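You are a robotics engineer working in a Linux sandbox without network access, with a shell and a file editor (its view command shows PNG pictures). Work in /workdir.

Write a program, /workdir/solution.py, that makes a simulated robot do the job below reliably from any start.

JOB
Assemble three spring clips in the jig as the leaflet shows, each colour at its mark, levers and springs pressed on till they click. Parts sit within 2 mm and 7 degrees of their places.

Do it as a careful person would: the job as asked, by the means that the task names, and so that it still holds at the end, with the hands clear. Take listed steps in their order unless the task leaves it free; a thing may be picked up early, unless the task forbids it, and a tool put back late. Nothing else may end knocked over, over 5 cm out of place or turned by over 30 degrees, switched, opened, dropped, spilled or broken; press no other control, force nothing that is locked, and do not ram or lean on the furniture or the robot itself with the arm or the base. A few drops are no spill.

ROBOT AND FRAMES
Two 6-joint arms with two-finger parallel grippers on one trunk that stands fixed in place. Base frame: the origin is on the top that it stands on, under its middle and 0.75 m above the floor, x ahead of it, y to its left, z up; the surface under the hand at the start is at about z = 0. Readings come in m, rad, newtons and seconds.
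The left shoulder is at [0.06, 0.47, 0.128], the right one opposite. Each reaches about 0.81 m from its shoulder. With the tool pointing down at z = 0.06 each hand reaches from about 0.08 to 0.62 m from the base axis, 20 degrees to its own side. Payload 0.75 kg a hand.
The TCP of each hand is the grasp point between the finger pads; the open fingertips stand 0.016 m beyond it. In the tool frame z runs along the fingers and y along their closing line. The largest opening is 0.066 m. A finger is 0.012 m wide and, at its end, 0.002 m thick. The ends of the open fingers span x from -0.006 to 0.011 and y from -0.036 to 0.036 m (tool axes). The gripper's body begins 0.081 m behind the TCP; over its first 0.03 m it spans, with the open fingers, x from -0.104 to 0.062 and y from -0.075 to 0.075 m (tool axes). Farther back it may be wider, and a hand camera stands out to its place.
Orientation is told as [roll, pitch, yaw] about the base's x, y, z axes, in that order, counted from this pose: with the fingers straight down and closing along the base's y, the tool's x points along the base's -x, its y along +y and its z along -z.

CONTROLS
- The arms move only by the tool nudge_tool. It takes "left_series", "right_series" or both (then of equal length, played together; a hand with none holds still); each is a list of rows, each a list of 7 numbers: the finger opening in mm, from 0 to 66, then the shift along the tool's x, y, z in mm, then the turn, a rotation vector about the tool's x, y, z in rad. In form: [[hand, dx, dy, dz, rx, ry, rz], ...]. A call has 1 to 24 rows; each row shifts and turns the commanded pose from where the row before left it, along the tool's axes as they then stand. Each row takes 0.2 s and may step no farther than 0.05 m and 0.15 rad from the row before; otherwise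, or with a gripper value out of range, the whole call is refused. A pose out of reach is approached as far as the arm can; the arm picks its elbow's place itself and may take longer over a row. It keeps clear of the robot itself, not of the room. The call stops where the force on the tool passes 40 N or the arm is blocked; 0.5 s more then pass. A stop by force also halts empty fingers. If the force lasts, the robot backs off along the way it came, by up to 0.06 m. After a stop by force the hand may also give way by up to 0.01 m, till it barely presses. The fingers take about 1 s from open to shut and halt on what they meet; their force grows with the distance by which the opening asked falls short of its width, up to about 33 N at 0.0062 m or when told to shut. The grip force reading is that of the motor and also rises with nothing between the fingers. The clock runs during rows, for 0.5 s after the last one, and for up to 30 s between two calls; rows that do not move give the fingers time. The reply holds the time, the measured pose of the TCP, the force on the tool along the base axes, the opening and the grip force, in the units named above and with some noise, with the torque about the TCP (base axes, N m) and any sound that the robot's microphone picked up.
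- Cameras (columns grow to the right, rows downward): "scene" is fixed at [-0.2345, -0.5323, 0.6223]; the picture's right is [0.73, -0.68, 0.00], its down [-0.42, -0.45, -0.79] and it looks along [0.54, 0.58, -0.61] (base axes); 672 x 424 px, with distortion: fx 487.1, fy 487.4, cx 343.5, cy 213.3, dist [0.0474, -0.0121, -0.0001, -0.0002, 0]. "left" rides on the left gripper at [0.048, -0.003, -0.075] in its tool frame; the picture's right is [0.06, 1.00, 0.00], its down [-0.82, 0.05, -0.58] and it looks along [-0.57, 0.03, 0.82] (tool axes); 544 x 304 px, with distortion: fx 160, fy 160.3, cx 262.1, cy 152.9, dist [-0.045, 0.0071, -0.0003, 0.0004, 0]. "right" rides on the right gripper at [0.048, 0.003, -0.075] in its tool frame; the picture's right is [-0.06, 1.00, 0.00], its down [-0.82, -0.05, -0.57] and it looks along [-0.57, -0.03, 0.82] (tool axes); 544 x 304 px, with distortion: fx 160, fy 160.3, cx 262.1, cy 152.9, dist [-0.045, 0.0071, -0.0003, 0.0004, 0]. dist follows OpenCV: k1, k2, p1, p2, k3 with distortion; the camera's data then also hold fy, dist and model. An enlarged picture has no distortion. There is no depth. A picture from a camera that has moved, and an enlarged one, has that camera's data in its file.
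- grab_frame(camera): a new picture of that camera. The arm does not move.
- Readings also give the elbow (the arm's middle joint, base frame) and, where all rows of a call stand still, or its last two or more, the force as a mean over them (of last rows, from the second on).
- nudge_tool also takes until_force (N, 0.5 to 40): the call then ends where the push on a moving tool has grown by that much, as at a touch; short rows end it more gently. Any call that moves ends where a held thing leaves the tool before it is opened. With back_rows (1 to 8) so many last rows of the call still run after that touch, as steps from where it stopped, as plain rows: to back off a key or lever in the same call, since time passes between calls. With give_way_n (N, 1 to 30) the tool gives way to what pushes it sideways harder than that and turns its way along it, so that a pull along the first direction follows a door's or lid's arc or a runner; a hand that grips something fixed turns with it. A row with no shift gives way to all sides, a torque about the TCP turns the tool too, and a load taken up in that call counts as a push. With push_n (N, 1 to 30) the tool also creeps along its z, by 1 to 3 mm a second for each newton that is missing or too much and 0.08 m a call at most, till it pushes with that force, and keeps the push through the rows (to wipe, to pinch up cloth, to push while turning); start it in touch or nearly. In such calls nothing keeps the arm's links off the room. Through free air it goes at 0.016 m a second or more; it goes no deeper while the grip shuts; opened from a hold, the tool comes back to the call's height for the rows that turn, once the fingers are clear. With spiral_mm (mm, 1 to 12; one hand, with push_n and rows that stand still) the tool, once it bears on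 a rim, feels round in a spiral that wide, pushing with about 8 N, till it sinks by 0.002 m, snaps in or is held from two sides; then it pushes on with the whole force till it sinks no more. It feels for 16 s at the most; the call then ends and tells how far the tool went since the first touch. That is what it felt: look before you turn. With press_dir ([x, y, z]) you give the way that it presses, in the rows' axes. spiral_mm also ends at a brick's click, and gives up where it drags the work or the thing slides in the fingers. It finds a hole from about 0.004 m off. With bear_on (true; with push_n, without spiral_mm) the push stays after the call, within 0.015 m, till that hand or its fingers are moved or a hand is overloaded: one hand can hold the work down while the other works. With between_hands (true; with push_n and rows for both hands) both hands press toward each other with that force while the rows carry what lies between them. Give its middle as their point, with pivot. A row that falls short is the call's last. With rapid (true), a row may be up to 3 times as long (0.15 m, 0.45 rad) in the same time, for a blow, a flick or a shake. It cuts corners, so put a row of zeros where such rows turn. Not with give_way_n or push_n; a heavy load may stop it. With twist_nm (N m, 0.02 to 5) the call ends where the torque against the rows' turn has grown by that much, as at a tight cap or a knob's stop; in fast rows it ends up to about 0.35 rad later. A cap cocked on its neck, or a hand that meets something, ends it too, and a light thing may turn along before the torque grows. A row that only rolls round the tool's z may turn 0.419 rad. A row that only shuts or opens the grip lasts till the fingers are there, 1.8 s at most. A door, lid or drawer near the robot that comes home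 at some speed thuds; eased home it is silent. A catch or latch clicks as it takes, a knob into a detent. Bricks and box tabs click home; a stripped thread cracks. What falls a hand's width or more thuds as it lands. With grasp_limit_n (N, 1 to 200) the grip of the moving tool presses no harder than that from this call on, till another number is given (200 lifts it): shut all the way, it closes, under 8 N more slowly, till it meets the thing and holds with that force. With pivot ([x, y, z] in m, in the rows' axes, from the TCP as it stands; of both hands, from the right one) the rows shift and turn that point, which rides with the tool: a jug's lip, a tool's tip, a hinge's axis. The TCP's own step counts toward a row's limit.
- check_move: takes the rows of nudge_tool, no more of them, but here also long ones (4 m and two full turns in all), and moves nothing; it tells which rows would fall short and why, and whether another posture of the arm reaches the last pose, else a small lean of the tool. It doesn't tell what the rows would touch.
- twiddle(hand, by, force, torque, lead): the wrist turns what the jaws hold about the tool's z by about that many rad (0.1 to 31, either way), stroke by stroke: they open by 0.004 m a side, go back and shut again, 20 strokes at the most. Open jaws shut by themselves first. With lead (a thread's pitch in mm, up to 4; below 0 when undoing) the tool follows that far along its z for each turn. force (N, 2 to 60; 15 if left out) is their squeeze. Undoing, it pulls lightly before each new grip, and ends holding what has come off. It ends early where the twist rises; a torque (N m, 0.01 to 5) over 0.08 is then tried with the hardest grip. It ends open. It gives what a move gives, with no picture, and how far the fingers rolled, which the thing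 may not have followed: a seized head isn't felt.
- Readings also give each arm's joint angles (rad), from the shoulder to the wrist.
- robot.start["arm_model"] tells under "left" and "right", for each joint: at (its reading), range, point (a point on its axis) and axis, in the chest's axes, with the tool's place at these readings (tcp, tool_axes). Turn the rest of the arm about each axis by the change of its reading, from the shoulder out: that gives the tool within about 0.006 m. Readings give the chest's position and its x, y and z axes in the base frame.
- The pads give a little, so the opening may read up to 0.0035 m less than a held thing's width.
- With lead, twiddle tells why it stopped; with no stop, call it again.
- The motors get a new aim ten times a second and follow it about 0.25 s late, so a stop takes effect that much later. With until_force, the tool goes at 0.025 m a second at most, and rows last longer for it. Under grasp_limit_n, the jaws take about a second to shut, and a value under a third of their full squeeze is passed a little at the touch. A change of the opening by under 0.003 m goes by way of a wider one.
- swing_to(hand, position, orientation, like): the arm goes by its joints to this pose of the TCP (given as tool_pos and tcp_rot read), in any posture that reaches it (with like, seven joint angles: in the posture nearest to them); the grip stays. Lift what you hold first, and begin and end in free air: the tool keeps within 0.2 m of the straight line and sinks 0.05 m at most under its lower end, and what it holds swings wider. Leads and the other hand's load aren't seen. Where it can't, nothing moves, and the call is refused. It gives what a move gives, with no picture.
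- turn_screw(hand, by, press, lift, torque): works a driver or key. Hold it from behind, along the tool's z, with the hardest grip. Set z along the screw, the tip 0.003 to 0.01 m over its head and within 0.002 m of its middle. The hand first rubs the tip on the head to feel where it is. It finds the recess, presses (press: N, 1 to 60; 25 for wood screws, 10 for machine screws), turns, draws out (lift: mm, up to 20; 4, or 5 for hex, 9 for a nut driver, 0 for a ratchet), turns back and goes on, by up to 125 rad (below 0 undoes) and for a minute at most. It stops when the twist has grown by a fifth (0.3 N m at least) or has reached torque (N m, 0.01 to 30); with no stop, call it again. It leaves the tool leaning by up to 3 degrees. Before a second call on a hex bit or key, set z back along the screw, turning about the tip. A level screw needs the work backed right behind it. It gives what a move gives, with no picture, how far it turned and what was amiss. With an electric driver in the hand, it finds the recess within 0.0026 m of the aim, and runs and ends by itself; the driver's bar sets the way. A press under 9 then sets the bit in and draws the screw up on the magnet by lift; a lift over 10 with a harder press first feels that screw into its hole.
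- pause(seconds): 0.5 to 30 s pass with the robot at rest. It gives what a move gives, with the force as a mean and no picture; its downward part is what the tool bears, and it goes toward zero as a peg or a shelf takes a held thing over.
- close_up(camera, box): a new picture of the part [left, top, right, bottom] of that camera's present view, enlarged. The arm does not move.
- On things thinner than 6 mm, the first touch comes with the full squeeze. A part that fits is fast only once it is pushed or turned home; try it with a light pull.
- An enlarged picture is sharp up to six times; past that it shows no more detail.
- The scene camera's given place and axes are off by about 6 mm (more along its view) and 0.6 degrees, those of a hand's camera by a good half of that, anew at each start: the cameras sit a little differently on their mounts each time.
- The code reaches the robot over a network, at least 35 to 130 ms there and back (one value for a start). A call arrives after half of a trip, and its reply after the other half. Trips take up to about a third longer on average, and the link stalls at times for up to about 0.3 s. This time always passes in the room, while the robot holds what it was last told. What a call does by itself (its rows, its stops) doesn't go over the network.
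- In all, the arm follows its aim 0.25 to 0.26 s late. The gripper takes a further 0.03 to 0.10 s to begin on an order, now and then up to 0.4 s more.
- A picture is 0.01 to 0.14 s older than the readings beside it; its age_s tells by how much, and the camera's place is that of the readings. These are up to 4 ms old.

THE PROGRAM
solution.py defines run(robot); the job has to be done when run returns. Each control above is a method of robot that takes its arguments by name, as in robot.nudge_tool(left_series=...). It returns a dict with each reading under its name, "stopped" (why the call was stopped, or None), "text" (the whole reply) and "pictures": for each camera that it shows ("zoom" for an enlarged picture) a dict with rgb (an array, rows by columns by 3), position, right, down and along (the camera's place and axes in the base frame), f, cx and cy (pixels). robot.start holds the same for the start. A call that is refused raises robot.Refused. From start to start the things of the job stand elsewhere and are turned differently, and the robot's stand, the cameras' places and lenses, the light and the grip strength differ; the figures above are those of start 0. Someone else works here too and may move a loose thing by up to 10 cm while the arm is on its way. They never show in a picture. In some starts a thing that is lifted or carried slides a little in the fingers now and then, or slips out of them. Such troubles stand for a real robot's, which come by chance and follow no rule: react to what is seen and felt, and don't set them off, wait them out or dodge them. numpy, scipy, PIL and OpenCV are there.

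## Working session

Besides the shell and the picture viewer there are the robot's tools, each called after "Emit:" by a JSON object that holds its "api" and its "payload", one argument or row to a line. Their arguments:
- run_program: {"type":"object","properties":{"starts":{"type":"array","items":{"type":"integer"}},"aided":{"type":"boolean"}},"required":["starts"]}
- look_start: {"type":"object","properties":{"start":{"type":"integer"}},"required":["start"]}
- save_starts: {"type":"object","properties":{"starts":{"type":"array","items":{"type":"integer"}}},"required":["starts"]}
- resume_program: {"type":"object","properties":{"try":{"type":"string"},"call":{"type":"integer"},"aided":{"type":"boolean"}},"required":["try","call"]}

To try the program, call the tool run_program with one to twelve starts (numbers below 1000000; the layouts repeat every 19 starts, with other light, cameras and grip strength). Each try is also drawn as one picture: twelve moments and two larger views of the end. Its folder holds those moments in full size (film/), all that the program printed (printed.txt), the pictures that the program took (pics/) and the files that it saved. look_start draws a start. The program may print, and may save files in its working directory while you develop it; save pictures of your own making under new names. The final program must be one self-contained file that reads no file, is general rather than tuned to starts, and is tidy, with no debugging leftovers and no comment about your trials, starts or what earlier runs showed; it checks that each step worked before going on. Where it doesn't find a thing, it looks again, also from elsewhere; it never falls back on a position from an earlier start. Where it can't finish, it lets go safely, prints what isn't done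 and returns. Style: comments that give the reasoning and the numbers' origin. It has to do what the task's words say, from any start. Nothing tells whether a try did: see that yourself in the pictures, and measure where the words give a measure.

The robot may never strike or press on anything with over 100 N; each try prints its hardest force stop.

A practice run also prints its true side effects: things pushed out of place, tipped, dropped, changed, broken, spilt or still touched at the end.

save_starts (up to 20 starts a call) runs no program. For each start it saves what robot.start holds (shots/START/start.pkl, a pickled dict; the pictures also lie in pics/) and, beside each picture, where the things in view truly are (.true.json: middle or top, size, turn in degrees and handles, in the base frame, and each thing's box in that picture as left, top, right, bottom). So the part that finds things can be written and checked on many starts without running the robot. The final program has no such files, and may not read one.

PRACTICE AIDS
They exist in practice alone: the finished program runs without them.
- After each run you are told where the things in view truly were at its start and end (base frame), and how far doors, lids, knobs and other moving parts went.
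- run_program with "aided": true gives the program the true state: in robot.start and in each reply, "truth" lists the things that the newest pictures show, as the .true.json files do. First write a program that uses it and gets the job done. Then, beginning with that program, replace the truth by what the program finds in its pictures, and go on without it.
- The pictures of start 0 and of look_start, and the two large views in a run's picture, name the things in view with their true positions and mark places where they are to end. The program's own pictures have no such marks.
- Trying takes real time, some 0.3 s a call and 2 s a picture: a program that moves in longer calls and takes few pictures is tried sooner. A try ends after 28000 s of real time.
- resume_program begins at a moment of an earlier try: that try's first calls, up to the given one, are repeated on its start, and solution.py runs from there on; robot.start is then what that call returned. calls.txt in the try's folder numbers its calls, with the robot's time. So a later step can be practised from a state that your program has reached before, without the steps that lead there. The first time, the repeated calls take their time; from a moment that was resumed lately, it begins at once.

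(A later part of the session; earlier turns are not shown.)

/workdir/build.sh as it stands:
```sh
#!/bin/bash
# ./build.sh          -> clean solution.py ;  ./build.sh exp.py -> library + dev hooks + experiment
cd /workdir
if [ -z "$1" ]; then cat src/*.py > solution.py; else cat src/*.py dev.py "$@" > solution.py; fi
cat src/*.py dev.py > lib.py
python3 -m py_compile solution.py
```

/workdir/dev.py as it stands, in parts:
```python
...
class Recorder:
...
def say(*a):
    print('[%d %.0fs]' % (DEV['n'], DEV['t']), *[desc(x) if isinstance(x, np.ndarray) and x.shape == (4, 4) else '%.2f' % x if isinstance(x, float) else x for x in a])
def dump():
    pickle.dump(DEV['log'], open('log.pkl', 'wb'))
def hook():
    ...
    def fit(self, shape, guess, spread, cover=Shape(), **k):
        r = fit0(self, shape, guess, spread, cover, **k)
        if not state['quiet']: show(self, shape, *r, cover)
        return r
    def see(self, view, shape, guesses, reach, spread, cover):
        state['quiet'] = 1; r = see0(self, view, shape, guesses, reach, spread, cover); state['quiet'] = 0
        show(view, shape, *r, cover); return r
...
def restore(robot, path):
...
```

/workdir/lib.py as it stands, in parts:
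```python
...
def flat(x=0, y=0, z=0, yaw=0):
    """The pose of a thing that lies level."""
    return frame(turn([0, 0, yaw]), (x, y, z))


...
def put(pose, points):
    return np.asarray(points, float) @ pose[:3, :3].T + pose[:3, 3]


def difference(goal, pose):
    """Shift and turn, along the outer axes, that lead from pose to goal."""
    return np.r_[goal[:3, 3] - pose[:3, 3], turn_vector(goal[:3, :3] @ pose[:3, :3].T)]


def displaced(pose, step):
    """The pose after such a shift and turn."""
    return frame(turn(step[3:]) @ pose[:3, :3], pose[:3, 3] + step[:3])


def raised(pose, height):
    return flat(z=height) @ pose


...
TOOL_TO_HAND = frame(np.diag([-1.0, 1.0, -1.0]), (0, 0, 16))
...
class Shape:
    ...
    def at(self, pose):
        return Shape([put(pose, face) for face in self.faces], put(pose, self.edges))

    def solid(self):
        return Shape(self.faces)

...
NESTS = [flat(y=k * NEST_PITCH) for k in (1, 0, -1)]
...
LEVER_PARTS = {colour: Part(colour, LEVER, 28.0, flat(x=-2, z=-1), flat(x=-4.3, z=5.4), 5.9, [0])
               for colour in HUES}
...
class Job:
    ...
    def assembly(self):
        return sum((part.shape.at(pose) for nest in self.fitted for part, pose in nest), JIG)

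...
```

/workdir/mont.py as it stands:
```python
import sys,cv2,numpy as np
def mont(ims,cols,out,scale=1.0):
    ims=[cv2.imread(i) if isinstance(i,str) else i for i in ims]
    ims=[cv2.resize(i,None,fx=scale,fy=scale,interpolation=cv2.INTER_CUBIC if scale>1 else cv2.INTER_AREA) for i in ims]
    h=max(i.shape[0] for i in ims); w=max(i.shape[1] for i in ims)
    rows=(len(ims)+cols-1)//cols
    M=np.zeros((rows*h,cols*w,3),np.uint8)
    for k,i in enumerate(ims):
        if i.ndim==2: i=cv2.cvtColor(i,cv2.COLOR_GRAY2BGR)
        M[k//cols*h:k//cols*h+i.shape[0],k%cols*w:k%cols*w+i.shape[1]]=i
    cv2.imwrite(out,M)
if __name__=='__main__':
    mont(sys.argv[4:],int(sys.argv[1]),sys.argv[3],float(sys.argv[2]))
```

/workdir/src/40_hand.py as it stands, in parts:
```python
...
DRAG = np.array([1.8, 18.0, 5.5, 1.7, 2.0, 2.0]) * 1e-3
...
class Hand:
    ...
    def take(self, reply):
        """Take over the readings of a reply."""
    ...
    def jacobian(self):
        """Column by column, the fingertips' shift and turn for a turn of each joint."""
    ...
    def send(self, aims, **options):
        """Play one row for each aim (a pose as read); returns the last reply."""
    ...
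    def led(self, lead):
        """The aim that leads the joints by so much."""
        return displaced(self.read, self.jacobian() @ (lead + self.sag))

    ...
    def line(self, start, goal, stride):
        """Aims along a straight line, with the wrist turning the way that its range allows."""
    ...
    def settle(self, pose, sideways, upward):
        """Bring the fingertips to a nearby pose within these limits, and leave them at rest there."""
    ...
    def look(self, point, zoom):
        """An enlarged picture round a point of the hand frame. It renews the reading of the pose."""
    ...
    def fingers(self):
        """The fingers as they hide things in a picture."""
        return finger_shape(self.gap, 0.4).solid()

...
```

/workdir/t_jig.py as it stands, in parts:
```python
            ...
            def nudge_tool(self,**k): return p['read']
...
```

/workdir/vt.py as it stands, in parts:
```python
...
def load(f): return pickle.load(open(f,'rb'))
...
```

View /workdir/v/m.png

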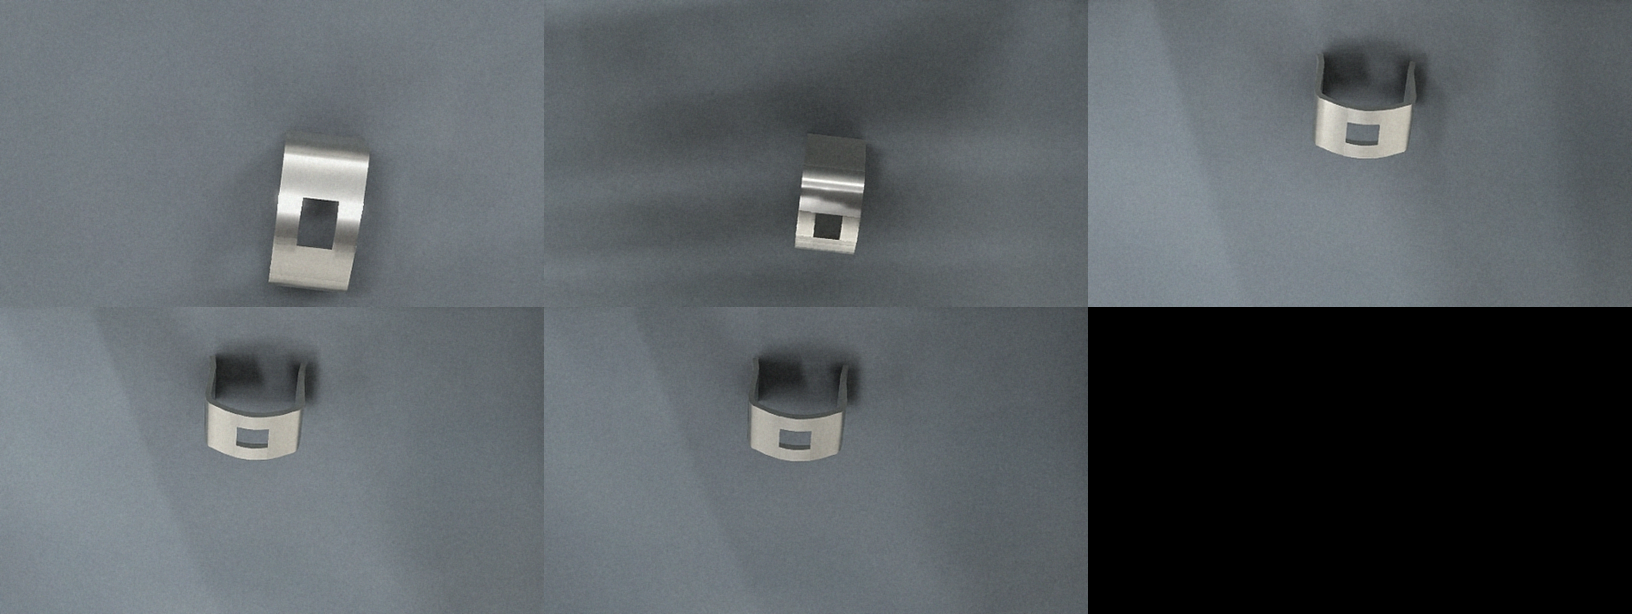

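```bash
cd /workdir && python3 - <<'E'
import json
for s in (5,):
    d=json.load(open(f'shots/{s}/pics/000_scene.true.json'))
    d=d if isinstance(d,list) else d.get('things',d)
    for t in d: print(json.dumps(t)[:260])
E
ls shots/5 shots/5/pics; cat mv.py | head -90
```

```text
{"name": "large clip base", "centre": [0.321, 0.269, 0.021], "size": [0.05, 0.022, 0.011], "yaw": -27.0, "tilt": 0, "foot_top_z": [0.015, 0.026], "box": [157, 331, 178, 352]}
{"name": "large clip base", "centre": [0.298, 0.227, 0.021], "size": [0.05, 0.022, 0.011], "yaw": 148.0, "tilt": 0, "foot_top_z": [0.015, 0.026], "box": [195, 328, 215, 348]}
{"name": "large clip base", "centre": [0.28, 0.181, 0.021], "size": [0.05, 0.022, 0.011], "yaw": -31.0, "tilt": 0, "foot_top_z": [0.015, 0.026], "box": [231, 325, 249, 343]}
{"name": "red clip lever", "centre": [0.154, -0.196, 0.017], "size": [0.036, 0.029, 0.004], "yaw": -23.0, "tilt": 0, "foot_top_z": [0.015, 0.019], "box": [479, 288, 488, 297]}
{"name": "large clip spring", "centre": [0.348, 0.043, 0.006], "size": [0.008, 0.013, 0.011], "yaw": -169.0, "tilt": 0, "foot_top_z": [0.0, 0.011], "box": [295, 294, 304, 303]}
{"name": "yellow clip lever", "centre": [0.125, -0.237, 0.017], "size": [0.036, 0.029, 0.004], "yaw": -17.0, "tilt": 0, "foot_top_z": [0.015, 0.019], "box": [518, 288, 533, 300]}
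{"name": "large clip spring", "centre": [0.347, -0.149, 0.006], "size": [0.008, 0.013, 0.011], "yaw": -64.0, "tilt": 0, "foot_top_z": [0.0, 0.011], "box": [383, 267, 391, 275]}
{"name": "blue clip lever", "centre": [0.16, -0.148, 0.017], "size": [0.036, 0.029, 0.004], "yaw": 162.0, "tilt": 0, "foot_top_z": [0.015, 0.019], "box": [455, 294, 478, 307]}
{"name": "large clip spring", "centre": [0.3, -0.177, 0.006], "size": [0.008, 0.013, 0.011], "yaw": -85.0, "tilt": 0, "foot_top_z": [0.0, 0.011], "box": [412, 271, 421, 279]}
{"name": "ribbed parts board", "centre": [0.3, 0.225, 0.008], "size": [0.148, 0.082, 0.015], "yaw": -119.0, "tilt": 0, "foot_top_z": [0.0, 0.015], "box": [143, 324, 260, 369]}
{"name": "leaflet", "centre": [0.544, -0.014, 0.133], "size": [0.42, 0.193, 0.265], "yaw": -80.0, "tilt": 0, "foot_top_z": [0.0, 0.265], "box": [140, 110, 376, 309]}
{"name": "ribbed parts board", "centre": [0.146, -0.194, 0.008], "size": [0.148, 0.082, 0.015], "yaw": -110.0, "tilt": 0, "foot_top_z": [0.0, 0.015], "box": [438, 288, 548, 323]}
{"name": "brass thumb nut", "centre": [0.245, 0.45, 0.009], "size": [0.03, 0.03, 0.017], "yaw": 90.0, "tilt": 0, "foot_top_z": [0.0, 0.017]}
{"name": "brass thumb nut", "centre": [0.18, 0.45, 0.009], "size": [0.03, 0.03, 0.017], "yaw": 90.0, "tilt": 0, "foot_top_z": [0.0, 0.017]}
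{"name": "thick black washer", "centre": [0.41, 0.463, 0.016], "size": [0.026, 0.026, 0.005], "yaw": -90.0, "tilt": 0, "foot_top_z": [0.013, 0.018]}
{"name": "copper sprue bush", "centre": [0.41, 0.515, 0.019], "size": [0.024, 0.024, 0.024], "yaw": -90.0, "tilt": 0, "foot_top_z": [0.007, 0.032]}
shots/5:
pics
start.pkl

shots/5/pics:
000_left.json
000_left.png
000_left.true.json
000_right.json
000_right.png
000_right.true.json
000_scene.json
000_scene.png
000_scene.true.json
# offline multi-view parametric edge fitter
from vt import *
from scipy.optimize import least_squares
from scipy.ndimage import map_coordinates, gaussian_filter
def sym(h):
    h=[tuple(p) for p in h]
    o=[(x,-y) for x,y in h if y!=0][::-1]
    return np.array(h+o,float)
def rectp(x0,x1,y0,y1): return np.array([(x0,y0),(x1,y0),(x1,y1),(x0,y1)],float)
def prism(loops,a,b,axis='z',use='tbv',off=(0,0,0)):
    """returns faces (list of list of loops 3D) and edges"""
    def up(L,h):
        P=np.c_[L,np.full(len(L),h)]
        return {'z':P,'x':P[:,[2,0,1]],'y':P[:,[0,2,1]]}[axis]+off
    faces=[[up(L,a) for L in loops],[up(L,b) for L in loops]]; edges=[]
    for L in loops:
        A,B=up(L,a),up(L,b); n=len(L)
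        for i in range(n):
            j=(i+1)%n
            faces.append([np.array([A[i],A[j],B[j],B[i]])])
            if 't' in use: edges.append((B[i],B[j]))
            if 'b' in use: edges.append((A[i],A[j]))
            if 'v' in use: edges.append((A[i],B[i]))
    return faces,edges
def join(*s): return sum((x[0] for x in s),[]),sum((x[1] for x in s),[])
def visible(faces,X,C,eps=0.08):
    D=C-X; D/=np.linalg.norm(D,axis=1)[:,None]; vis=np.ones(len(X),bool)
    for loops in faces:
        L=loops[0]; n=np.cross(L,np.roll(L,-1,0)).sum(0); nn=np.linalg.norm(n)
        if nn<1e-9: continue
        n/=nn; den=D@n; den[abs(den)<1e-9]=1e-9; t=((L[0]-X)@n)/den
        m=np.flatnonzero(vis&(t>eps))
        if not len(m): continue
        H=X[m]+D[m]*t[m,None]; ax=[i for i in range(3) if i!=np.argmax(abs(n))]
        x,y=H[:,ax[0],None],H[:,ax[1],None]
        A=np.vstack(loops)[:,ax]; B=np.vstack([np.roll(l,-1,0) for l in loops])[:,ax]
        dy=B[:,1]-A[:,1]; dy[dy==0]=1e-12
        c=((A[:,1]>y)!=(B[:,1]>y))&(x<A[:,0]+(y-A[:,1])/dy*(B[:,0]-A[:,0]))
        vis[m[c.sum(1)%2==1]]=False
    return vis
def v2T(v):
    T=np.eye(4); T[:3,:3]=Rot.from_rotvec(v[:3]).as_matrix(); T[:3,3]=v[3:]; return T
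def T2v(T): return np.r_[Rot.from_matrix(T[:3,:3]).as_rotvec(),T[:3,3]]
def pr(p,T,X):
    P=X@T[:3,:3].T+T[:3,3]; return P[:,:2]/P[:,2:]*p['f']+[p['cx'],p['cy']]
def pnp(p,X,uv,T0):
    X=np.array(X,float); uv=np.array(uv,float); v0=T2v(T0)
    r=least_squares(lambda v:np.r_[(pr(p,v2T(v),X)-uv).ravel(),Rot.from_matrix(v2T(v)[:3,:3]@T0[:3,:3].T).as_rotvec()*10],v0); return v2T(r.x)
def match(p,T,model,rad,step=3.0,gamma=1,thr=2.0):
    faces,edges=model; E=np.array(edges)
    a,b=pr(p,T,E[:,0]),pr(p,T,E[:,1]); ln=np.linalg.norm(b-a,axis=1)
    idx=[];ts=[]
    for i,l in enumerate(ln):
        n=int((l-4)//step)
        if 0<n<2000: idx+=[i]*n; ts+=list((2+(np.arange(n)+.5)/n*(l-4))/l)
    idx=np.array(idx);ts=np.array(ts)
    X=E[idx,0]+(E[idx,1]-E[idx,0])*ts[:,None]; uv=pr(p,T,X); H,W=p['rgb'].shape[:2]
    ok=(uv[:,0]>rad+3)&(uv[:,0]<W-rad-4)&(uv[:,1]>rad+3)&(uv[:,1]<H-rad-4)
    idx,X,uv=idx[ok],X[ok],uv[ok]
    ok=visible(faces,X,np.linalg.inv(T)[:3,3]); idx,X,uv=idx[ok],X[ok],uv[ok]
    d=(b-a)[idx]/ln[idx,None]; nr=np.c_[-d[:,1],d[:,0]]
    s=np.arange(-rad-1,rad+1.01,0.25)
    if '_im' not in p: p['_im']=gaussian_filter(255*(p['rgb']/255.)**gamma,(0.7,0.7,0))
    im=p['_im']; prof=0
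    for o in (-2,-1,0,1,2):
        Q=uv[:,None]+nr[:,None]*s[None,:,None]+d[:,None]*o
        prof=prof+np.stack([map_coordinates(im[...,c],[Q[...,1],Q[...,0]],order=1) for c in range(3)],-1)/5
    g=np.linalg.norm(prof[:,4:]-prof[:,:-4],axis=2); s=s[2:-2]
    pk=(g[:,1:-1]>=g[:,:-2])&(g[:,1:-1]>g[:,2:]); sc=np.where(pk,g[:,1:-1]*np.exp(-.5*(s[1:-1]/rad)**2*2),0)
    k=sc.argmax(1)+1; r=np.arange(len(k)); g0,g1,g2=g[r,k-1],g[r,k],g[r,k+1]
    off=s[k]+0.25*0.5*(g0-g2)/np.minimum(g0-2*g1+g2,-1e-9)
    ok=(sc.max(1)>thr)
    return idx[ok],(uv+nr*off[:,None])[ok],np.minimum(g1[ok]/10,1)**.5,uv
def resid(p,T,E,m):
    a,b=pr(p,T,E[m[0],0]),pr(p,T,E[m[0],1]); d=b-a; d/=np.linalg.norm(d,axis=1)[:,None]+1e-12
    q=m[1]-a; return (q[:,1]*d[:,0]-q[:,0]*d[:,1])*m[2]
def fit(build,par,free,views,Ts,rads,gamma=1,prior=0.5,thr=2.0,extra=None):
    par=dict(par); par0=dict(par); Ts=list(Ts)
    for rad in rads:
        model=build(par); ms=[match(p,T,model,rad,gamma=gamma,thr=thr) for p,T in zip(views,Ts)]
        nf=len(free); cache={}
        def f(x):
            key=x[:nf].tobytes()
            if key not in cache:
                q=dict(par); q.update(zip(free,x[:nf])); cache[key]=np.array(build(q)[1])
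            E=cache[key]
            TT=[T@v2T(x[nf+6*i:nf+6*i+6]) for i,T in enumerate(Ts)]
            return np.concatenate([resid(p,T,E,m) for p,T,m in zip(views,TT,ms)]+[(x[:nf]-[par0[k] for k in free])*prior]+([extra(TT)] if extra else []))
        r=least_squares(f,np.r_[[par[k] for k in free],np.zeros(6*len(Ts))],loss='cauchy',f_scale=max(0.35,rad/6),x_scale='jac',max_nfev=12)
        par.update(zip(free,r.x[:nf])); Ts=[T@v2T(r.x[nf+6*i:nf+6*i+6]) for i,T in enumerate(Ts)]
```

```bash
cd /workdir && sed -n 1,200p runs/013_start5/printed.txt | cut -c1-170 | tail -32; python3 mont.py 2 0.7 v/m.png runs/013_start5/o151.jpg runs/013_start5/o154.jpg runs/013_start5/o157.jpg runs/013_start5/o175.jpg
```

```text
[108 180s] held (2.08 0.39 1.40 | 0.1 0.1 0.2) 27.00
[110 184s]   fit lever 0.99 (1.66 -0.10 1.73 | -0.2 -0.3 0.1)
[110 184s]   fit jig 0.85 (-3.37 -2.08 -36.65 | -0.7 0.7 -0.1)
[110 184s] miss [ -8.837  -0.711 -25.427  -0.487   1.026  -0.159] part in seat (8.83 1.50 33.06 | 0.5 -1.0 0.2)
[135 239s]   settle True 25 calls 55s [ -8.8  -0.7 -23.4] -> [-0.75  0.22 -0.89  1.88 -5.09  1.16] sag [-1. -9.  4.  8. -4. -6.]
[136 239s]   fit lever 0.97 (1.74 -0.09 1.76 | -0.3 -0.3 0.1)
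[136 239s]   fit jig 0.79 (5.12 -0.65 -14.36 | -0.1 -0.7 0.2)
[136 239s] miss [-0.968 -0.062 -3.164  0.169 -0.393  0.065] part in seat (1.11 0.55 10.75 | -0.2 0.4 -0.1)
[150 270s]   settle True 14 calls 31s [-1.  -0.1 -3.2] -> [-0.17 -0.06 -0.24 -3.09  1.43 -0.89] sag [-1. -9.  4.  8. -4. -6.]
[151 270s]   fit lever 0.97 (1.80 -0.08 1.72 | -0.2 -0.4 0.1)
[151 270s]   fit jig 0.80 (5.78 -0.83 -11.55 | -0.3 -0.2 0.1)
[151 270s] miss [-0.253 -0.211 -0.282 -0.093  0.159 -0.037] part in seat (0.37 0.68 7.89 | 0.1 -0.2 0.0)
[151 270s] checkpoint
[152 272s] sunk [-0.135  0.492 -3.058 -0.003  0.002  0.   ] [-3.6 -8.3  7. ]
[154 274s]   fit lever 0.97 (1.79 -0.05 1.82 | -0.2 -0.0 0.1)
[157 276s]   fit jig 0.78 (6.15 2.41 -11.22 | 1.7 -0.8 -0.0)
[157 276s]   fit lever 0.60 (1.33 3.26 -1.94 | 12.3 7.5 1.7)
[157 276s] yellow in nest (-4.70 1.12 9.32 | 10.7 8.3 1.5)
[157 276s] checkpoint
[165 293s]   settle True 7 calls 15s [1.5 0.9 2.9] -> [-0.52  0.26  0.8  -0.53 -3.01 -4.2 ] sag [-1. -9.  7.  8. -1. -6.]
[166 295s] press 4 [ 0.186 -1.272 -2.899] [-0.7 -1.9  2.5]
[167 296s] TEXT ['heard: snap']
[167 296s] press 6 [ 0.353 -1.287 -3.999] [-3.6 -7.5  2.3]
[168 297s] press 8 [ 0.353 -1.187 -3.999] [-0.2 -1.9  6.3]
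[169 298s] press 10 [ 0.453 -1.187 -4.099] [1.2 0.6 9.7]
[170 299s] press 12 [ 0.437 -1.218 -4.198] [-4.1 -8.4  7.7]
[171 300s] press 14 [ 0.537 -1.118 -4.198] [-0.6 -2.3 11.2]
[172 301s] press 16 [ 0.637 -0.918 -4.298] [ 0.7  2.6 18. ]
[175 303s]   fit jig 0.80 (3.85 3.67 -19.71 | 2.0 -0.6 -0.4)
[175 303s]   fit lever 1.00 (-0.22 3.09 -14.52 | 1.8 -0.9 2.1)
[175 303s] yellow in nest (-4.01 -0.43 5.25 | -0.2 -0.2 2.5)
[175 303s] checkpoint
```

View /workdir/v/m.png

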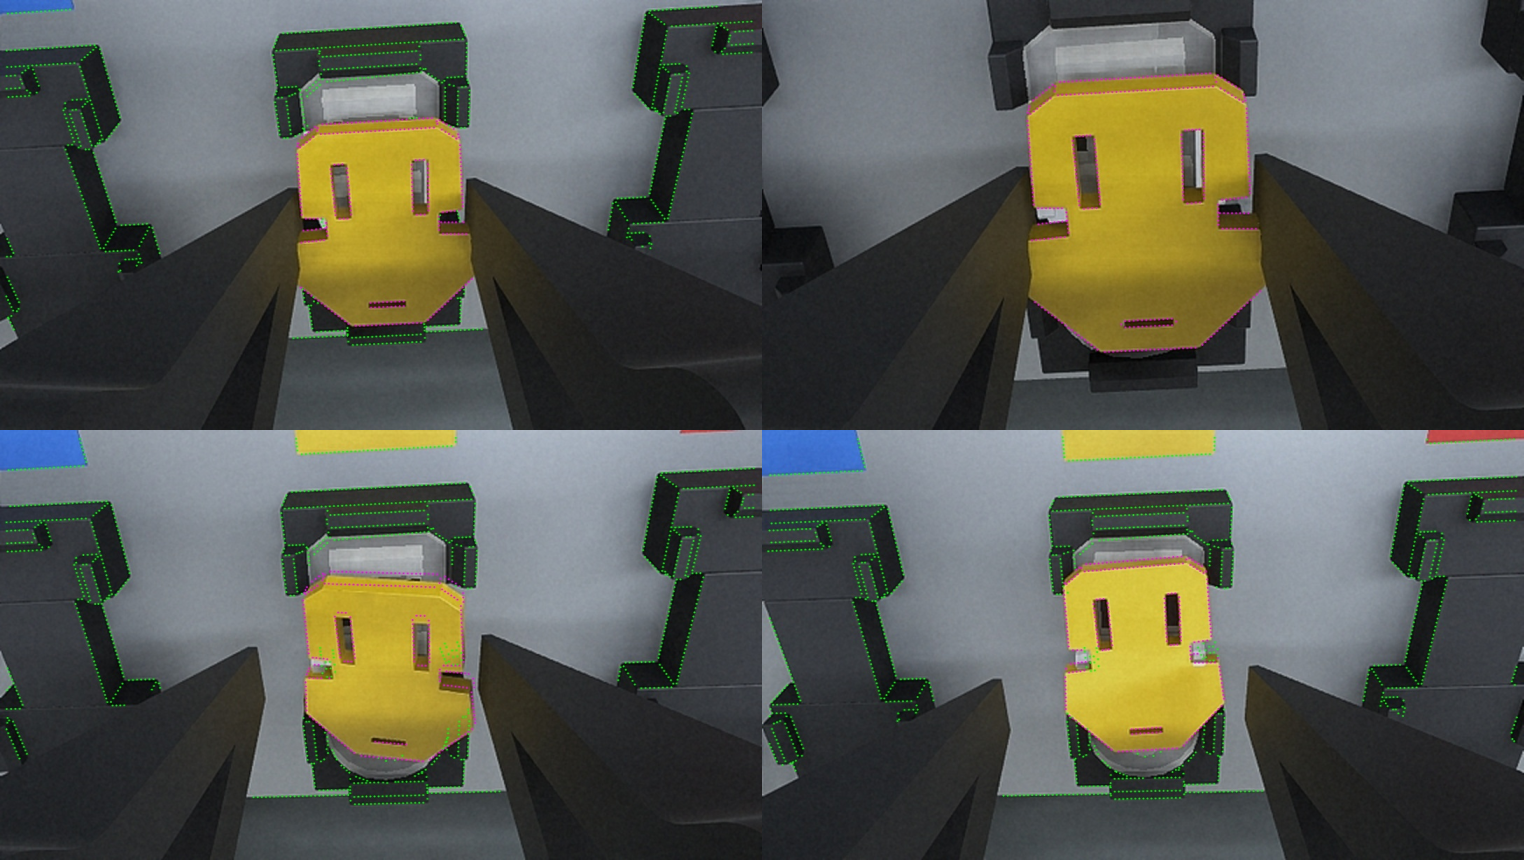

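```bash
cd /workdir
cat > exp.py <<'E'
def rel(J,H,part,k,held,zoom=3):
    v=H.look(put(held,(0,0,-3)),zoom)
    held,q=J.see(v,part.shape,[held],4,(2,1,2,.1,.05,.1),H.fingers())
    cover=H.fingers()+part.shape.at(held).solid()
    jig,q=v.fit(J.assembly(),inv(H.pose)@J.jig[H],(4,4,4,.03,.03,.05),cover)
    say('   in seat',inv(jig@NESTS[k]@part.seat)@held); return held
def run(robot):
    robot=Recorder(robot); hook()
    try:
        J,X=restore(robot,'/workdir/runs/013_start5/state151.pkl'); L,R=J.hands; k=1; P=LEVER_PARTS['yellow']; held=X['held']
        R.settle(flat(y=0.8)@R.pose,.3,.8)
        held=rel(J,R,P,k,held); p0=R.pose
        r=R.send([R.led(0)]*3,push_n=10,spiral_mm=3); print(r['text']); say(difference(R.pose,p0))
        held=rel(J,R,P,k,held)
        for i in range(3):
            r=R.send([R.aim]*5); say(difference(R.pose,p0),R.force)
        a=R.aim=R.read; R.opening=38; R.send([a]*3); R.send(R.line(a,raised(a,25),5)); say('lag',np.linalg.solve(R.jacobian(),difference(R.aim,R.read))*1e3,R.sag*1e3)
        R.aim=R.read
        g=raised(R.read,10)@flat(z=16)
        r=robot.swing_to(hand='right',position=(g[:3,3]/1000).tolist(),orientation=Rotation.from_matrix(g[:3,:3]).as_euler('xyz').tolist()); R.take(r); print(r['text'])
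        R.aim=g@flat(z=-16); say('lag',np.linalg.solve(R.jacobian(),difference(R.aim,R.read))*1e3)
        for d in (10,-10,10,-10):
            R.send(R.line(R.aim,flat(d,d,d)@R.aim,5));  say('lag',np.linalg.solve(R.jacobian(),difference(R.aim,R.read))*1e3)
        rel(J,R,P,k,inv(R.pose)@J.jig[R]@NESTS[k]@P.seat)
    finally: dump()
E
./build.sh exp.py
```

```text
(no output)
```

Emit:
{"api": "resume_program", "payload": {
  "try": "013_start5",
  "call": 151
}}

```text
start 5: the program ran to its end; ended at 309 s after 21 calls; force stops 0; side effects: none; picture: runs/014_start5/film.png
truly, at the start (base frame, m): large clip base middle [0.321, 0.269, 0.021], turned -27.0 degrees; large clip base middle [0.298, 0.227, 0.021], turned 148.0 degrees; large clip base middle [0.28, 0.181, 0.021], turned -31.0 degrees; red clip lever middle [0.154, -0.196, 0.017], turned -23.0 degrees; large clip spring middle [0.348, 0.043, 0.006], turned -169.0 degrees; yellow clip lever middle [0.125, -0.237, 0.017], turned -17.0 degrees; large clip spring middle [0.347, -0.149, 0.006], turned -64.0 degrees; blue clip lever middle [0.16, -0.148, 0.017], turned 162.0 degrees; large clip spring middle [0.3, -0.177, 0.006], turned -85.0 degrees; ribbed parts board middle [0.3, 0.225, 0.008], turned -119.0 degrees; leaflet middle [0.544, -0.014, 0.133], turned -80.0 degrees; ribbed parts board middle [0.146, -0.194, 0.008], turned -110.0 degrees; brass thumb nut middle [0.245, 0.45, 0.009], turned 90.0 degrees; brass thumb nut middle [0.18, 0.45, 0.009], turned 90.0 degrees; thick black washer middle [0.41, 0.463, 0.016], turned -90.0 degrees; copper sprue bush middle [0.41, 0.515, 0.019], turned -90.0 degrees
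truly, at the end (base frame, m): large clip base middle [0.321, 0.269, 0.021], turned -27.0 degrees; large clip base middle [0.298, 0.227, 0.021], turned 148.0 degrees; large clip base middle [0.231, 0.0, 0.026], turned 0.0 degrees; red clip lever middle [0.154, -0.196, 0.017], turned -23.0 degrees; large clip spring middle [0.348, 0.043, 0.006], turned -169.0 degrees; yellow clip lever middle [0.235, 0.003, 0.03], turned -12.0 degrees; large clip spring middle [0.347, -0.149, 0.006], turned -64.0 degrees; blue clip lever middle [0.16, -0.148, 0.017], turned 162.0 degrees; large clip spring middle [0.3, -0.177, 0.006], turned -85.0 degrees; ribbed parts board middle [0.146, -0.194, 0.008], turned -110.0 degrees; ribbed parts board middle [0.3, 0.225, 0.008], turned -119.0 degrees; brass thumb nut middle [0.245, 0.45, 0.009], turned 90.0 degrees; brass thumb nut middle [0.18, 0.45, 0.009], turned 90.0 degrees; leaflet middle [0.544, -0.014, 0.133], turned -80.0 degrees; brass core insert middle [0.25, 0.525, 0.008], turned -80.0 degrees; black core insert middle [0.18, 0.525, 0.008], turned -87.0 degrees
: [0.0219, 0.5151, 0.4279]
right_tool_pos: [0.2323, 0.0091, 0.0402]
right_tcp_rot: [0.01, -0.024, -0.047]
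right_wrist_force: [2.5, 5.3, 5.2]
right_mean force: [-0.36, -2.32, 9.71]
right_moment: [-0.14, 0.11, -0.02]
right_finger_gap: 0.0268
right_finger_force: 33.2
right_joint angles: [1.234, 0.616, 0.0, 1.288, -0.021, 1.22, 1.286]
right_elbow: [0.1341, -0.2599, 0.3379]
right joints allow a turn about the tool's z of: [1.745, -4.189]
the right tool went since the first touch: [-0.0001, 0.0059, -0.0054]
chest position: [-0.0, -0.0001, 0.1281]
chest axes: [[1.0, 0.0, 0.0], [0.0, 1.0, 0.0], [0.0, 0.0, 1.0]]
stopped in row 3 (right hand): it sank and bears again, or is held from two sides; the commanded pose is now the measured one
[160 293s] [ 0.899  9.703 -5.771  0.022 -0.011 -0.002]
[161 293s]   fit lever 0.50 (1.83 -0.04 5.00 | -0.3 3.6 0.6)
[161 293s]   fit jig 0.75 (4.28 -11.36 -5.92 | -2.0 0.4 0.1)
[161 293s]    in seat (1.79 10.93 5.89 | 1.7 3.2 0.6)
[162 295s] [ 1.099  9.603 -5.671  0.022 -0.011 -0.002] [1.4 4.8 2.2]
[163 297s] [ 1.199  9.503 -5.671  0.022 -0.011 -0.002] [2.3 4.5 2. ]
[164 298s] [ 1.299  9.403 -5.771  0.022 -0.011 -0.002] [1.9 4.4 1.2]
[166 302s] lag [ -1.071 -23.31  -18.412   1.121  13.812  -2.245] [-0.84  -9.101  3.542  8.203 -2.769 -5.74 ]
t: 303.0
left_tool_pos: [0.2184, 0.2798, 0.2413]
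left_tcp_rot: [-0.03, -0.016, 0.002]
left_wrist_force: [-0.4, 0.6, -0.8]
left_moment: [0.01, 0.01, 0.01]
left_finger_gap: 0.0297
left_finger_force: 0.0
left_joint angles: [0.871, -0.389, 0.0, 1.918, 0.007, 1.581, 0.873]
left_elbow: [0.0219, 0.5151, 0.4279]
right_tool_pos: [0.2301, 0.002, 0.0502]
right_tcp_rot: [-0.031, -0.011, -0.047]
right_wrist_force: [-1.7, -3.6, 0.1]
right_moment: [0.15, 0.0, -0.01]
right_finger_gap: 0.038
right_finger_force: 0.1
right_joint angles: [1.232, 0.613, 0.0, 1.262, -0.019, 1.295, 1.285]
right_elbow: [0.133, -0.2612, 0.3391]
chest position: [-0.0, -0.0001, 0.1281]
chest axes: [[1.0, 0.0, 0.0], [0.0, 1.0, 0.0], [0.0, 0.0, 1.0]]
[167 303s] lag [  0.958  -9.764 -10.924  -1.734   5.578   1.181]
[168 304s] lag [ -3.303  -3.586 -20.374  -1.126   6.843  -3.383]
[169 306s] lag [  4.798 -42.996   4.83   -1.833  -3.108   6.054]
[170 307s] lag [  0.218  -5.721 -16.893  -1.951   5.266   0.373]
[171 309s] lag [  2.085 -43.623  -2.42   -0.801  -2.256   3.956]
[172 309s]   fit lever 0.40 (-2.06 1.56 4.65 | 12.4 1.8 4.5)
[172 309s]   fit jig 0.77 (7.03 -0.63 -1.70 | 2.2 -1.0 0.1)
[172 309s]    in seat (-4.68 2.44 1.01 | 10.3 2.9 4.3)
```

```bash
cd /workdir && head -20 runs/014_start5/printed.txt | cut -c1-200; ls runs/014_start5/*.jpg; python3 mont.py 2 0.6 v/m.png runs/014_start5/o*.jpg
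```

```text
[158 284s]   settle True 7 calls 284s [0.  0.8 0. ] -> [-0.   -0.23 -0.24 -6.35  0.94 -0.26] sag [-1. -9.  4.  8. -3. -6.]
[159 284s]   fit lever 0.97 (1.81 -0.09 1.73 | -0.3 -0.4 0.1)
[159 284s]   fit jig 0.79 (5.60 -1.73 -11.64 | -0.6 -0.2 0.1)
[159 284s]    in seat (0.55 1.50 8.00 | 0.3 -0.2 0.0)
[160 293s] STOPPED stopped in row 3 (right hand): it sank and bears again, or is held from two sides; the commanded pose is now the measured one
[160 293s] TEXT ['the right tool went since the first touch: [-0.0001, 0.0059, -0.0054]', 'stopped in row 3 (right hand): it sank and bears again, or is held from two sides; the commanded pose is now 
t: 293.4
left_tool_pos: [0.2184, 0.2798, 0.2413]
left_tcp_rot: [-0.03, -0.016, 0.002]
left_wrist_force: [0.3, -0.1, -0.1]
left_mean force: [-0.03, -0.02, 0.1]
left_moment: [-0.01, 0.02, -0.02]
left_finger_gap: 0.0297
left_finger_force: 0.0
left_joint angles: [0.871, -0.389, 0.0, 1.918, 0.007, 1.581, 0.873]
left_elbow: [0.0219, 0.5151, 0.4279]
right_tool_pos: [0.2323, 0.0091, 0.0402]
right_tcp_rot: [0.01, -0.024, -0.047]
right_wrist_force: [2.5, 5.3, 5.2]
right_mean force: [-0.36, -2.32, 9.71]
runs/014_start5/o159.jpg
runs/014_start5/o161.jpg
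runs/014_start5/o172.jpg
```

View /workdir/v/m.png

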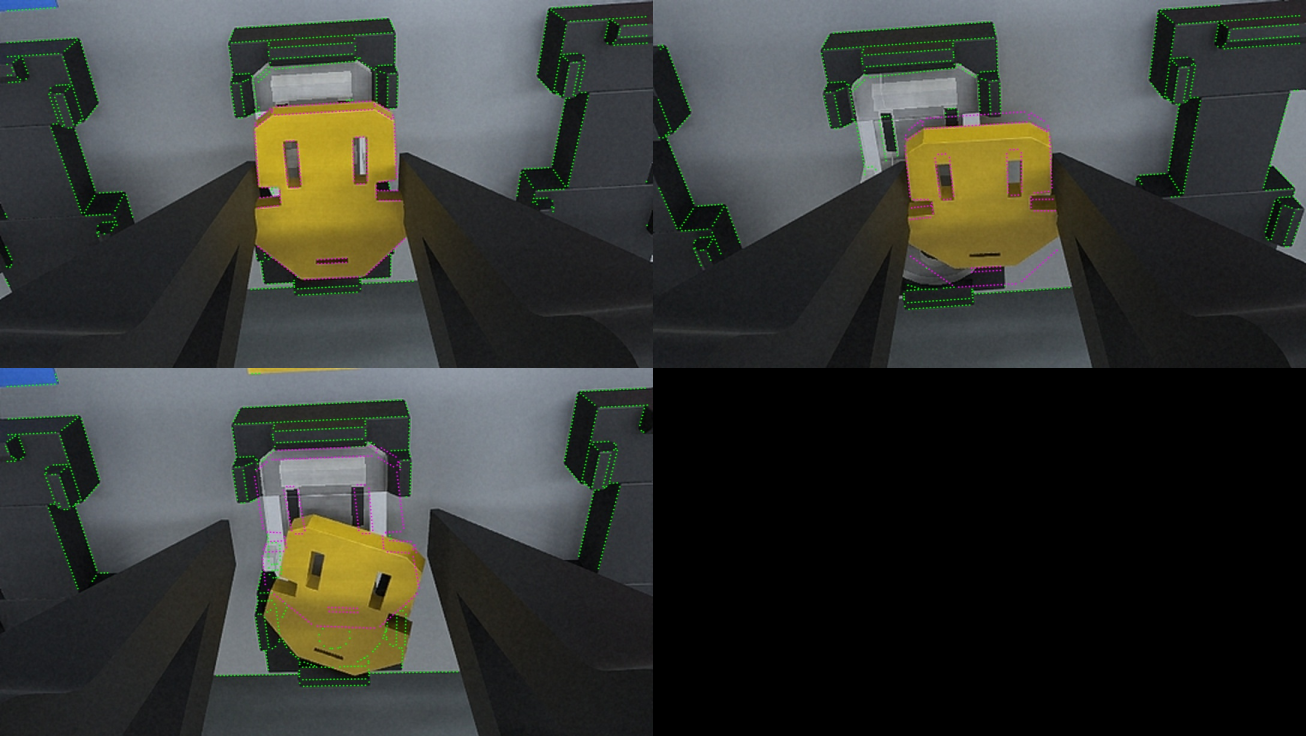

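```bash
cd /workdir
cat an6.py; python3 - <<'E'
import pickle,numpy as np
np.set_printoptions(precision=5,suppress=True,linewidth=200)
log=pickle.load(open('runs/013_start5/log.pkl','rb'))
for i in list(range(136,153)):
    n,k,r=log[i]
    if n=='close_up':
        p=r['pictures']['zoom']; print(i,n,p['position'],p['right'],p['down'],p['along'],p.get('age_s'),list(r.keys()))
    else: print(i,n,r['t'],len(k['right_series']),r['right_tool_pos'],r['right_tcp_rot'],r['right_joint angles'],list(r.get('pictures',{})),r.get('right_mean force'),r['right_moment'])
E
```

```text
from lib import *
import sys
from devlib import Kin
def trace(path,side):
    log=pickle.load(open(path+'/log.pkl','rb'))
    class R: start=log[0][2]
    H=Hand(R(),side); aim=H.aim; K=Kin(R.start,side); out=[]
    def fk(q):
        T,J=K.fk(q,True); T=T.copy(); T[:3,3]*=1e3; return T@TOOL_TO_HAND
    def fuse():
        q=H.joints.copy(); T,J=K.fk(q,True); e=H.read@inv(TOOL_TO_HAND)
        return q+np.linalg.pinv(J[:3])@(e[:3,3]/1e3-T[:3,3]),difference(H.read,fk(q))
    q,_=fuse(); t=0
    for i,(n,kw,r) in enumerate(log):
        if n=='nudge_tool' and side+'_series' in kw:
            rows=kw[side+'_series']
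            for w in rows: aim=aim@inv(TOOL_TO_HAND)@frame(turn(w[4:]),w[1:4])@TOOL_TO_HAND
            H.take(r); q1,e=fuse(); A=aim@inv(TOOL_TO_HAND); qa=K.ik(A[:3,3]/1e3,A[:3,:3],q1)
            out.append((i,len(rows),qa-q,q1-q,e,q1,qa)); q=q1
    return out
if __name__=='__main__':
    f=lambda v:' '.join('%5.1f'%x for x in v)
    for i,n,lead,mv,e,q,qa in trace(sys.argv[1],sys.argv[2]):
        if int(sys.argv[3])<=i<=int(sys.argv[4]): print(i,n,'lead',f(lead*1e3),'| mv',f(mv*1e3),'| fk',f(e*[1,1,1,1e3,1e3,1e3]))
136 close_up [0.1851 0.0049 0.122 ] [ 0.1072  0.994  -0.0231] [ 0.811  -0.0739  0.5804] [ 0.5753 -0.081  -0.814 ] 0.036 ['stopped', 'text', '2.94 times; it has an f, cx and cy of its own', 'pictures']
137 nudge_tool 240.3 2 [0.2318, -0.0, 0.046] [-0.017, -0.014, -0.04] [1.227, 0.6, 0.0, 1.297, -0.019, 1.257, 1.272] [] None [-0.01, 0.04, 0.01]
138 nudge_tool 241.4 2 [0.2315, -0.0002, 0.046] [-0.017, -0.012, -0.044] [1.227, 0.6, 0.0, 1.297, -0.017, 1.258, 1.276] [] None [0.18, -0.12, 0.03]
139 nudge_tool 244.2 11 [0.2314, -0.0006, 0.0455] [-0.017, -0.009, -0.043] [1.227, 0.6, 0.0, 1.299, -0.014, 1.258, 1.274] [] [-1.44, -3.11, 0.32] [0.15, -0.09, -0.02]
140 nudge_tool 247.0 11 [0.2313, -0.0008, 0.0456] [-0.019, -0.009, -0.044] [1.225, 0.6, 0.0, 1.299, -0.012, 1.258, 1.274] [] [0.56, 2.13, -0.85] [0.17, -0.06, -0.01]
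141 nudge_tool 249.8 11 [0.2313, -0.002, 0.0449] [-0.021, -0.007, -0.044] [1.225, 0.599, 0.0, 1.304, -0.012, 1.257, 1.272] [] [2.35, 7.22, -0.43] [-0.06, 0.03, -0.02]
142 nudge_tool 252.6 11 [0.2311, -0.0009, 0.046] [-0.017, -0.005, -0.045] [1.225, 0.599, 0.0, 1.3, -0.01, 1.258, 1.272] [] [-1.5, -3.75, -2.96] [0.08, -0.06, 0.03]
143 nudge_tool 255.6 12 [0.2323, -0.0012, 0.0461] [-0.017, -0.005, -0.047] [1.223, 0.599, 0.0, 1.3, -0.01, 1.257, 1.272] [] [0.52, 2.73, 0.63] [-0.21, 0.06, -0.03]
144 nudge_tool 256.6 2 [0.2323, -0.0012, 0.0461] [-0.019, -0.014, -0.045] [1.225, 0.599, 0.0, 1.3, -0.019, 1.257, 1.278] [] None [-0.12, 0.08, -0.03]
145 nudge_tool 257.7 2 [0.2317, -0.0008, 0.0461] [-0.018, -0.016, -0.044] [1.229, 0.599, 0.0, 1.3, -0.019, 1.255, 1.278] [] None [-0.25, 0.11, -0.07]
146 nudge_tool 260.5 11 [0.2314, -0.0008, 0.046] [-0.018, -0.014, -0.044] [1.229, 0.599, 0.0, 1.302, -0.019, 1.255, 1.278] [] [-0.02, -0.48, -0.05] [0.15, -0.1, 0.03]
147 nudge_tool 263.3 11 [0.2313, -0.0009, 0.0457] [-0.018, -0.014, -0.044] [1.229, 0.599, 0.0, 1.302, -0.019, 1.253, 1.278] [] [1.44, 4.1, 1.09] [-0.19, 0.03, 0.0]
148 nudge_tool 266.1 11 [0.2313, -0.0008, 0.046] [-0.017, -0.014, -0.045] [1.229, 0.599, 0.0, 1.302, -0.019, 1.255, 1.278] [] [-1.07, -2.63, -1.52] [0.19, -0.08, -0.03]
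149 nudge_tool 268.9 11 [0.2314, -0.0012, 0.0458] [-0.017, -0.014, -0.045] [1.229, 0.597, 0.0, 1.304, -0.019, 1.255, 1.278] [] [1.45, 4.72, 0.82] [-0.16, 0.06, 0.0]
150 nudge_tool 269.8 1 [0.2314, -0.0012, 0.0458] [-0.017, -0.014, -0.045] [1.229, 0.597, 0.0, 1.304, -0.019, 1.255, 1.278] [] None [0.22, -0.04, 0.0]
151 close_up [0.1835 0.0044 0.1186] [ 0.1051  0.9944 -0.0174] [ 0.8066 -0.0749  0.5863] [ 0.5816 -0.0757 -0.8099] 0.04 ['stopped', 'text', '2.94 times; it has an f, cx and cy of its own', 'pictures']
152 nudge_tool 272.5 9 [0.2312, -0.0006, 0.0426] [-0.021, -0.012, -0.045] [1.229, 0.604, 0.0, 1.302, -0.017, 1.251, 1.278] [] None [0.07, 0.02, -0.01]
```

```bash
cd /workdir && cat > exp.py <<'E'
def both(robot,Hs,aimss):
    n=max(map(len,aimss)); kw={}
    for H,aims in zip(Hs,aimss):
        aims=aims+aims[-1:]*(n-len(aims)); rows=[]
        for aim in aims:
            step=TOOL_TO_HAND@inv(H.aim)@aim@inv(TOOL_TO_HAND); rows.append([40.,*difference(step,np.eye(4)).tolist()]); H.aim=aim
        kw[H.side+'_series']=rows
    for i in range(0,n,24):
        r=robot.nudge_tool(**{k:v[i:i+24] for k,v in kw.items()})
    for H in Hs: H.take(r)
def run(robot):
    robot=Recorder(robot); out=[]
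    try:
        J=Job(robot); Hs=J.hands
        def note(tag,t):
            for H in Hs: out.append((H.side,tag,t,H.aim,H.read,H.jacobian(),H.joints))
        for i,(x,y,z,yaw) in enumerate([(300,200,150,0),(220,110,70,0),(150,220,70,0),(150,220,70,90),(300,250,70,-60),(300,250,70,100),(280,110,70,0),(300,200,150,0)]):
            both(robot,Hs,[H.line(H.aim,flat(x,y*s,z,-s*np.radians(yaw)),25) for H,s in zip(Hs,(1,-1))])
            A=[H.aim for H in Hs]
            for sg in (1,-1,1,-1):
                d=sg*(2*DRAG+0.015)
                both(robot,Hs,[H.line(a,displaced(a,H.jacobian()@d),5)+H.line(displaced(a,H.jacobian()@d),a,5)+[a] for H,a in zip(Hs,A)])
                note((i,'probe',sg),0)
            t=0
            for dt in (3,5,10,20,30,30):
                r=robot.pause(seconds=dt); t+=dt
                for H in Hs: H.take(r)
                note((i,'creep'),t)
    finally: pickle.dump(out,open('sag.pkl','wb')); dump()
E
./build.sh exp.py
```

```text
(no output)
```

Emit:
{"api": "run_program", "payload": {
  "starts": [5,18]
}}

```text
start 5: the program ran to its end; ended at 953 s after 90 calls; force stops 0; side effects: none; picture: runs/015_start5/film.png
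truly, at the start (base frame, m): large clip base middle [0.321, 0.269, 0.021], turned -27.0 degrees; large clip base middle [0.298, 0.227, 0.021], turned 148.0 degrees; large clip base middle [0.28, 0.181, 0.021], turned -31.0 degrees; red clip lever middle [0.154, -0.196, 0.017], turned -23.0 degrees; large clip spring middle [0.348, 0.043, 0.006], turned -169.0 degrees; yellow clip lever middle [0.125, -0.237, 0.017], turned -17.0 degrees; large clip spring middle [0.347, -0.149, 0.006], turned -64.0 degrees; blue clip lever middle [0.16, -0.148, 0.017], turned 162.0 degrees; large clip spring middle [0.3, -0.177, 0.006], turned -85.0 degrees; ribbed parts board middle [0.3, 0.225, 0.008], turned -119.0 degrees; leaflet middle [0.544, -0.014, 0.133], turned -80.0 degrees; ribbed parts board middle [0.146, -0.194, 0.008], turned -110.0 degrees; brass thumb nut middle [0.245, 0.45, 0.009], turned 90.0 degrees; brass thumb nut middle [0.18, 0.45, 0.009], turned 90.0 degrees; thick black washer middle [0.41, 0.463, 0.016], turned -90.0 degrees; copper sprue bush middle [0.41, 0.515, 0.019], turned -90.0 degrees
truly, at the end (base frame, m): large clip base middle [0.321, 0.269, 0.021], turned -27.0 degrees; large clip base middle [0.298, 0.227, 0.021], turned 148.0 degrees; large clip base middle [0.28, 0.181, 0.021], turned -31.0 degrees; red clip lever middle [0.154, -0.196, 0.017], turned -23.0 degrees; large clip spring middle [0.348, 0.043, 0.006], turned -169.0 degrees; yellow clip lever middle [0.125, -0.237, 0.017], turned -17.0 degrees; large clip spring middle [0.347, -0.149, 0.006], turned -64.0 degrees; blue clip lever middle [0.16, -0.148, 0.017], turned 162.0 degrees; large clip spring middle [0.3, -0.177, 0.006], turned -85.0 degrees; ribbed parts board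 middle [0.3, 0.225, 0.008], turned -119.0 degrees; ribbed parts board middle [0.146, -0.194, 0.008], turned -110.0 degrees; brass thumb nut middle [0.245, 0.45, 0.009], turned 90.0 degrees; leaflet middle [0.544, -0.014, 0.133], turned -80.0 degrees; brass thumb nut middle [0.18, 0.45, 0.009], turned 90.0 degrees; thick black washer middle [0.41, 0.463, 0.016], turned -90.0 degrees; copper sprue bush middle [0.41, 0.515, 0.019], turned -90.0 degrees

start 18: the program ran to its end; ended at 954 s after 90 calls; force stops 0; side effects: none; picture: runs/015_start18/film.png
truly, at the start (base frame, m): large clip base middle [0.321, 0.198, 0.021], turned 10.0 degrees; large clip base middle [0.327, 0.15, 0.021], turned -175.0 degrees; large clip base middle [0.339, 0.103, 0.021], turned 6.0 degrees; red clip lever middle [0.187, -0.271, 0.017], turned -14.0 degrees; large clip spring middle [0.185, 0.315, 0.006], turned 73.0 degrees; yellow clip lever middle [0.165, -0.316, 0.017], turned -8.0 degrees; large clip spring middle [0.386, -0.049, 0.006], turned 135.0 degrees; blue clip lever middle [0.187, -0.222, 0.017], turned 171.0 degrees; large clip spring middle [0.367, -0.099, 0.006], turned -98.0 degrees; ribbed parts board middle [0.329, 0.15, 0.008], turned -82.0 degrees; leaflet middle [0.53, -0.071, 0.133], turned -93.0 degrees; thick black washer middle [0.41, 0.463, 0.016], turned -90.0 degrees; brass thumb nut middle [0.245, 0.45, 0.009], turned 90.0 degrees; ribbed parts board middle [0.179, -0.27, 0.008], turned -101.0 degrees; brass thumb nut middle [0.18, 0.45, 0.009], turned 90.0 degrees; copper sprue bush middle [0.41, 0.515, 0.019], turned -90.0 degrees
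truly, at the end (base frame, m): large clip base middle [0.321, 0.198, 0.021], turned 10.0 degrees; large clip base middle [0.327, 0.15, 0.021], turned -175.0 degrees; large clip base middle [0.339, 0.103, 0.021], turned 6.0 degrees; red clip lever middle [0.187, -0.271, 0.017], turned -14.0 degrees; yellow clip lever middle [0.165, -0.316, 0.017], turned -8.0 degrees; large clip spring middle [0.386, -0.049, 0.006], turned 135.0 degrees; blue clip lever middle [0.187, -0.222, 0.017], turned 171.0 degrees; large clip spring middle [0.367, -0.099, 0.006], turned -98.0 degrees; ribbed parts board middle [0.329, 0.15, 0.008], turned -82.0 degrees; ribbed parts board middle [0.179, -0.27, 0.008], turned -101.0 degrees; leaflet middle [0.53, -0.071, 0.133], turned -93.0 degrees; brass thumb nut middle [0.245, 0.45, 0.009], turned 90.0 degrees; brass thumb nut middle [0.18, 0.45, 0.009], turned 90.0 degrees; thick black washer middle [0.41, 0.463, 0.016], turned -90.0 degrees; brass core insert middle [0.25, 0.525, 0.008], turned -80.0 degrees; copper sprue bush middle [0.41, 0.515, 0.019], turned -90.0 degrees
```

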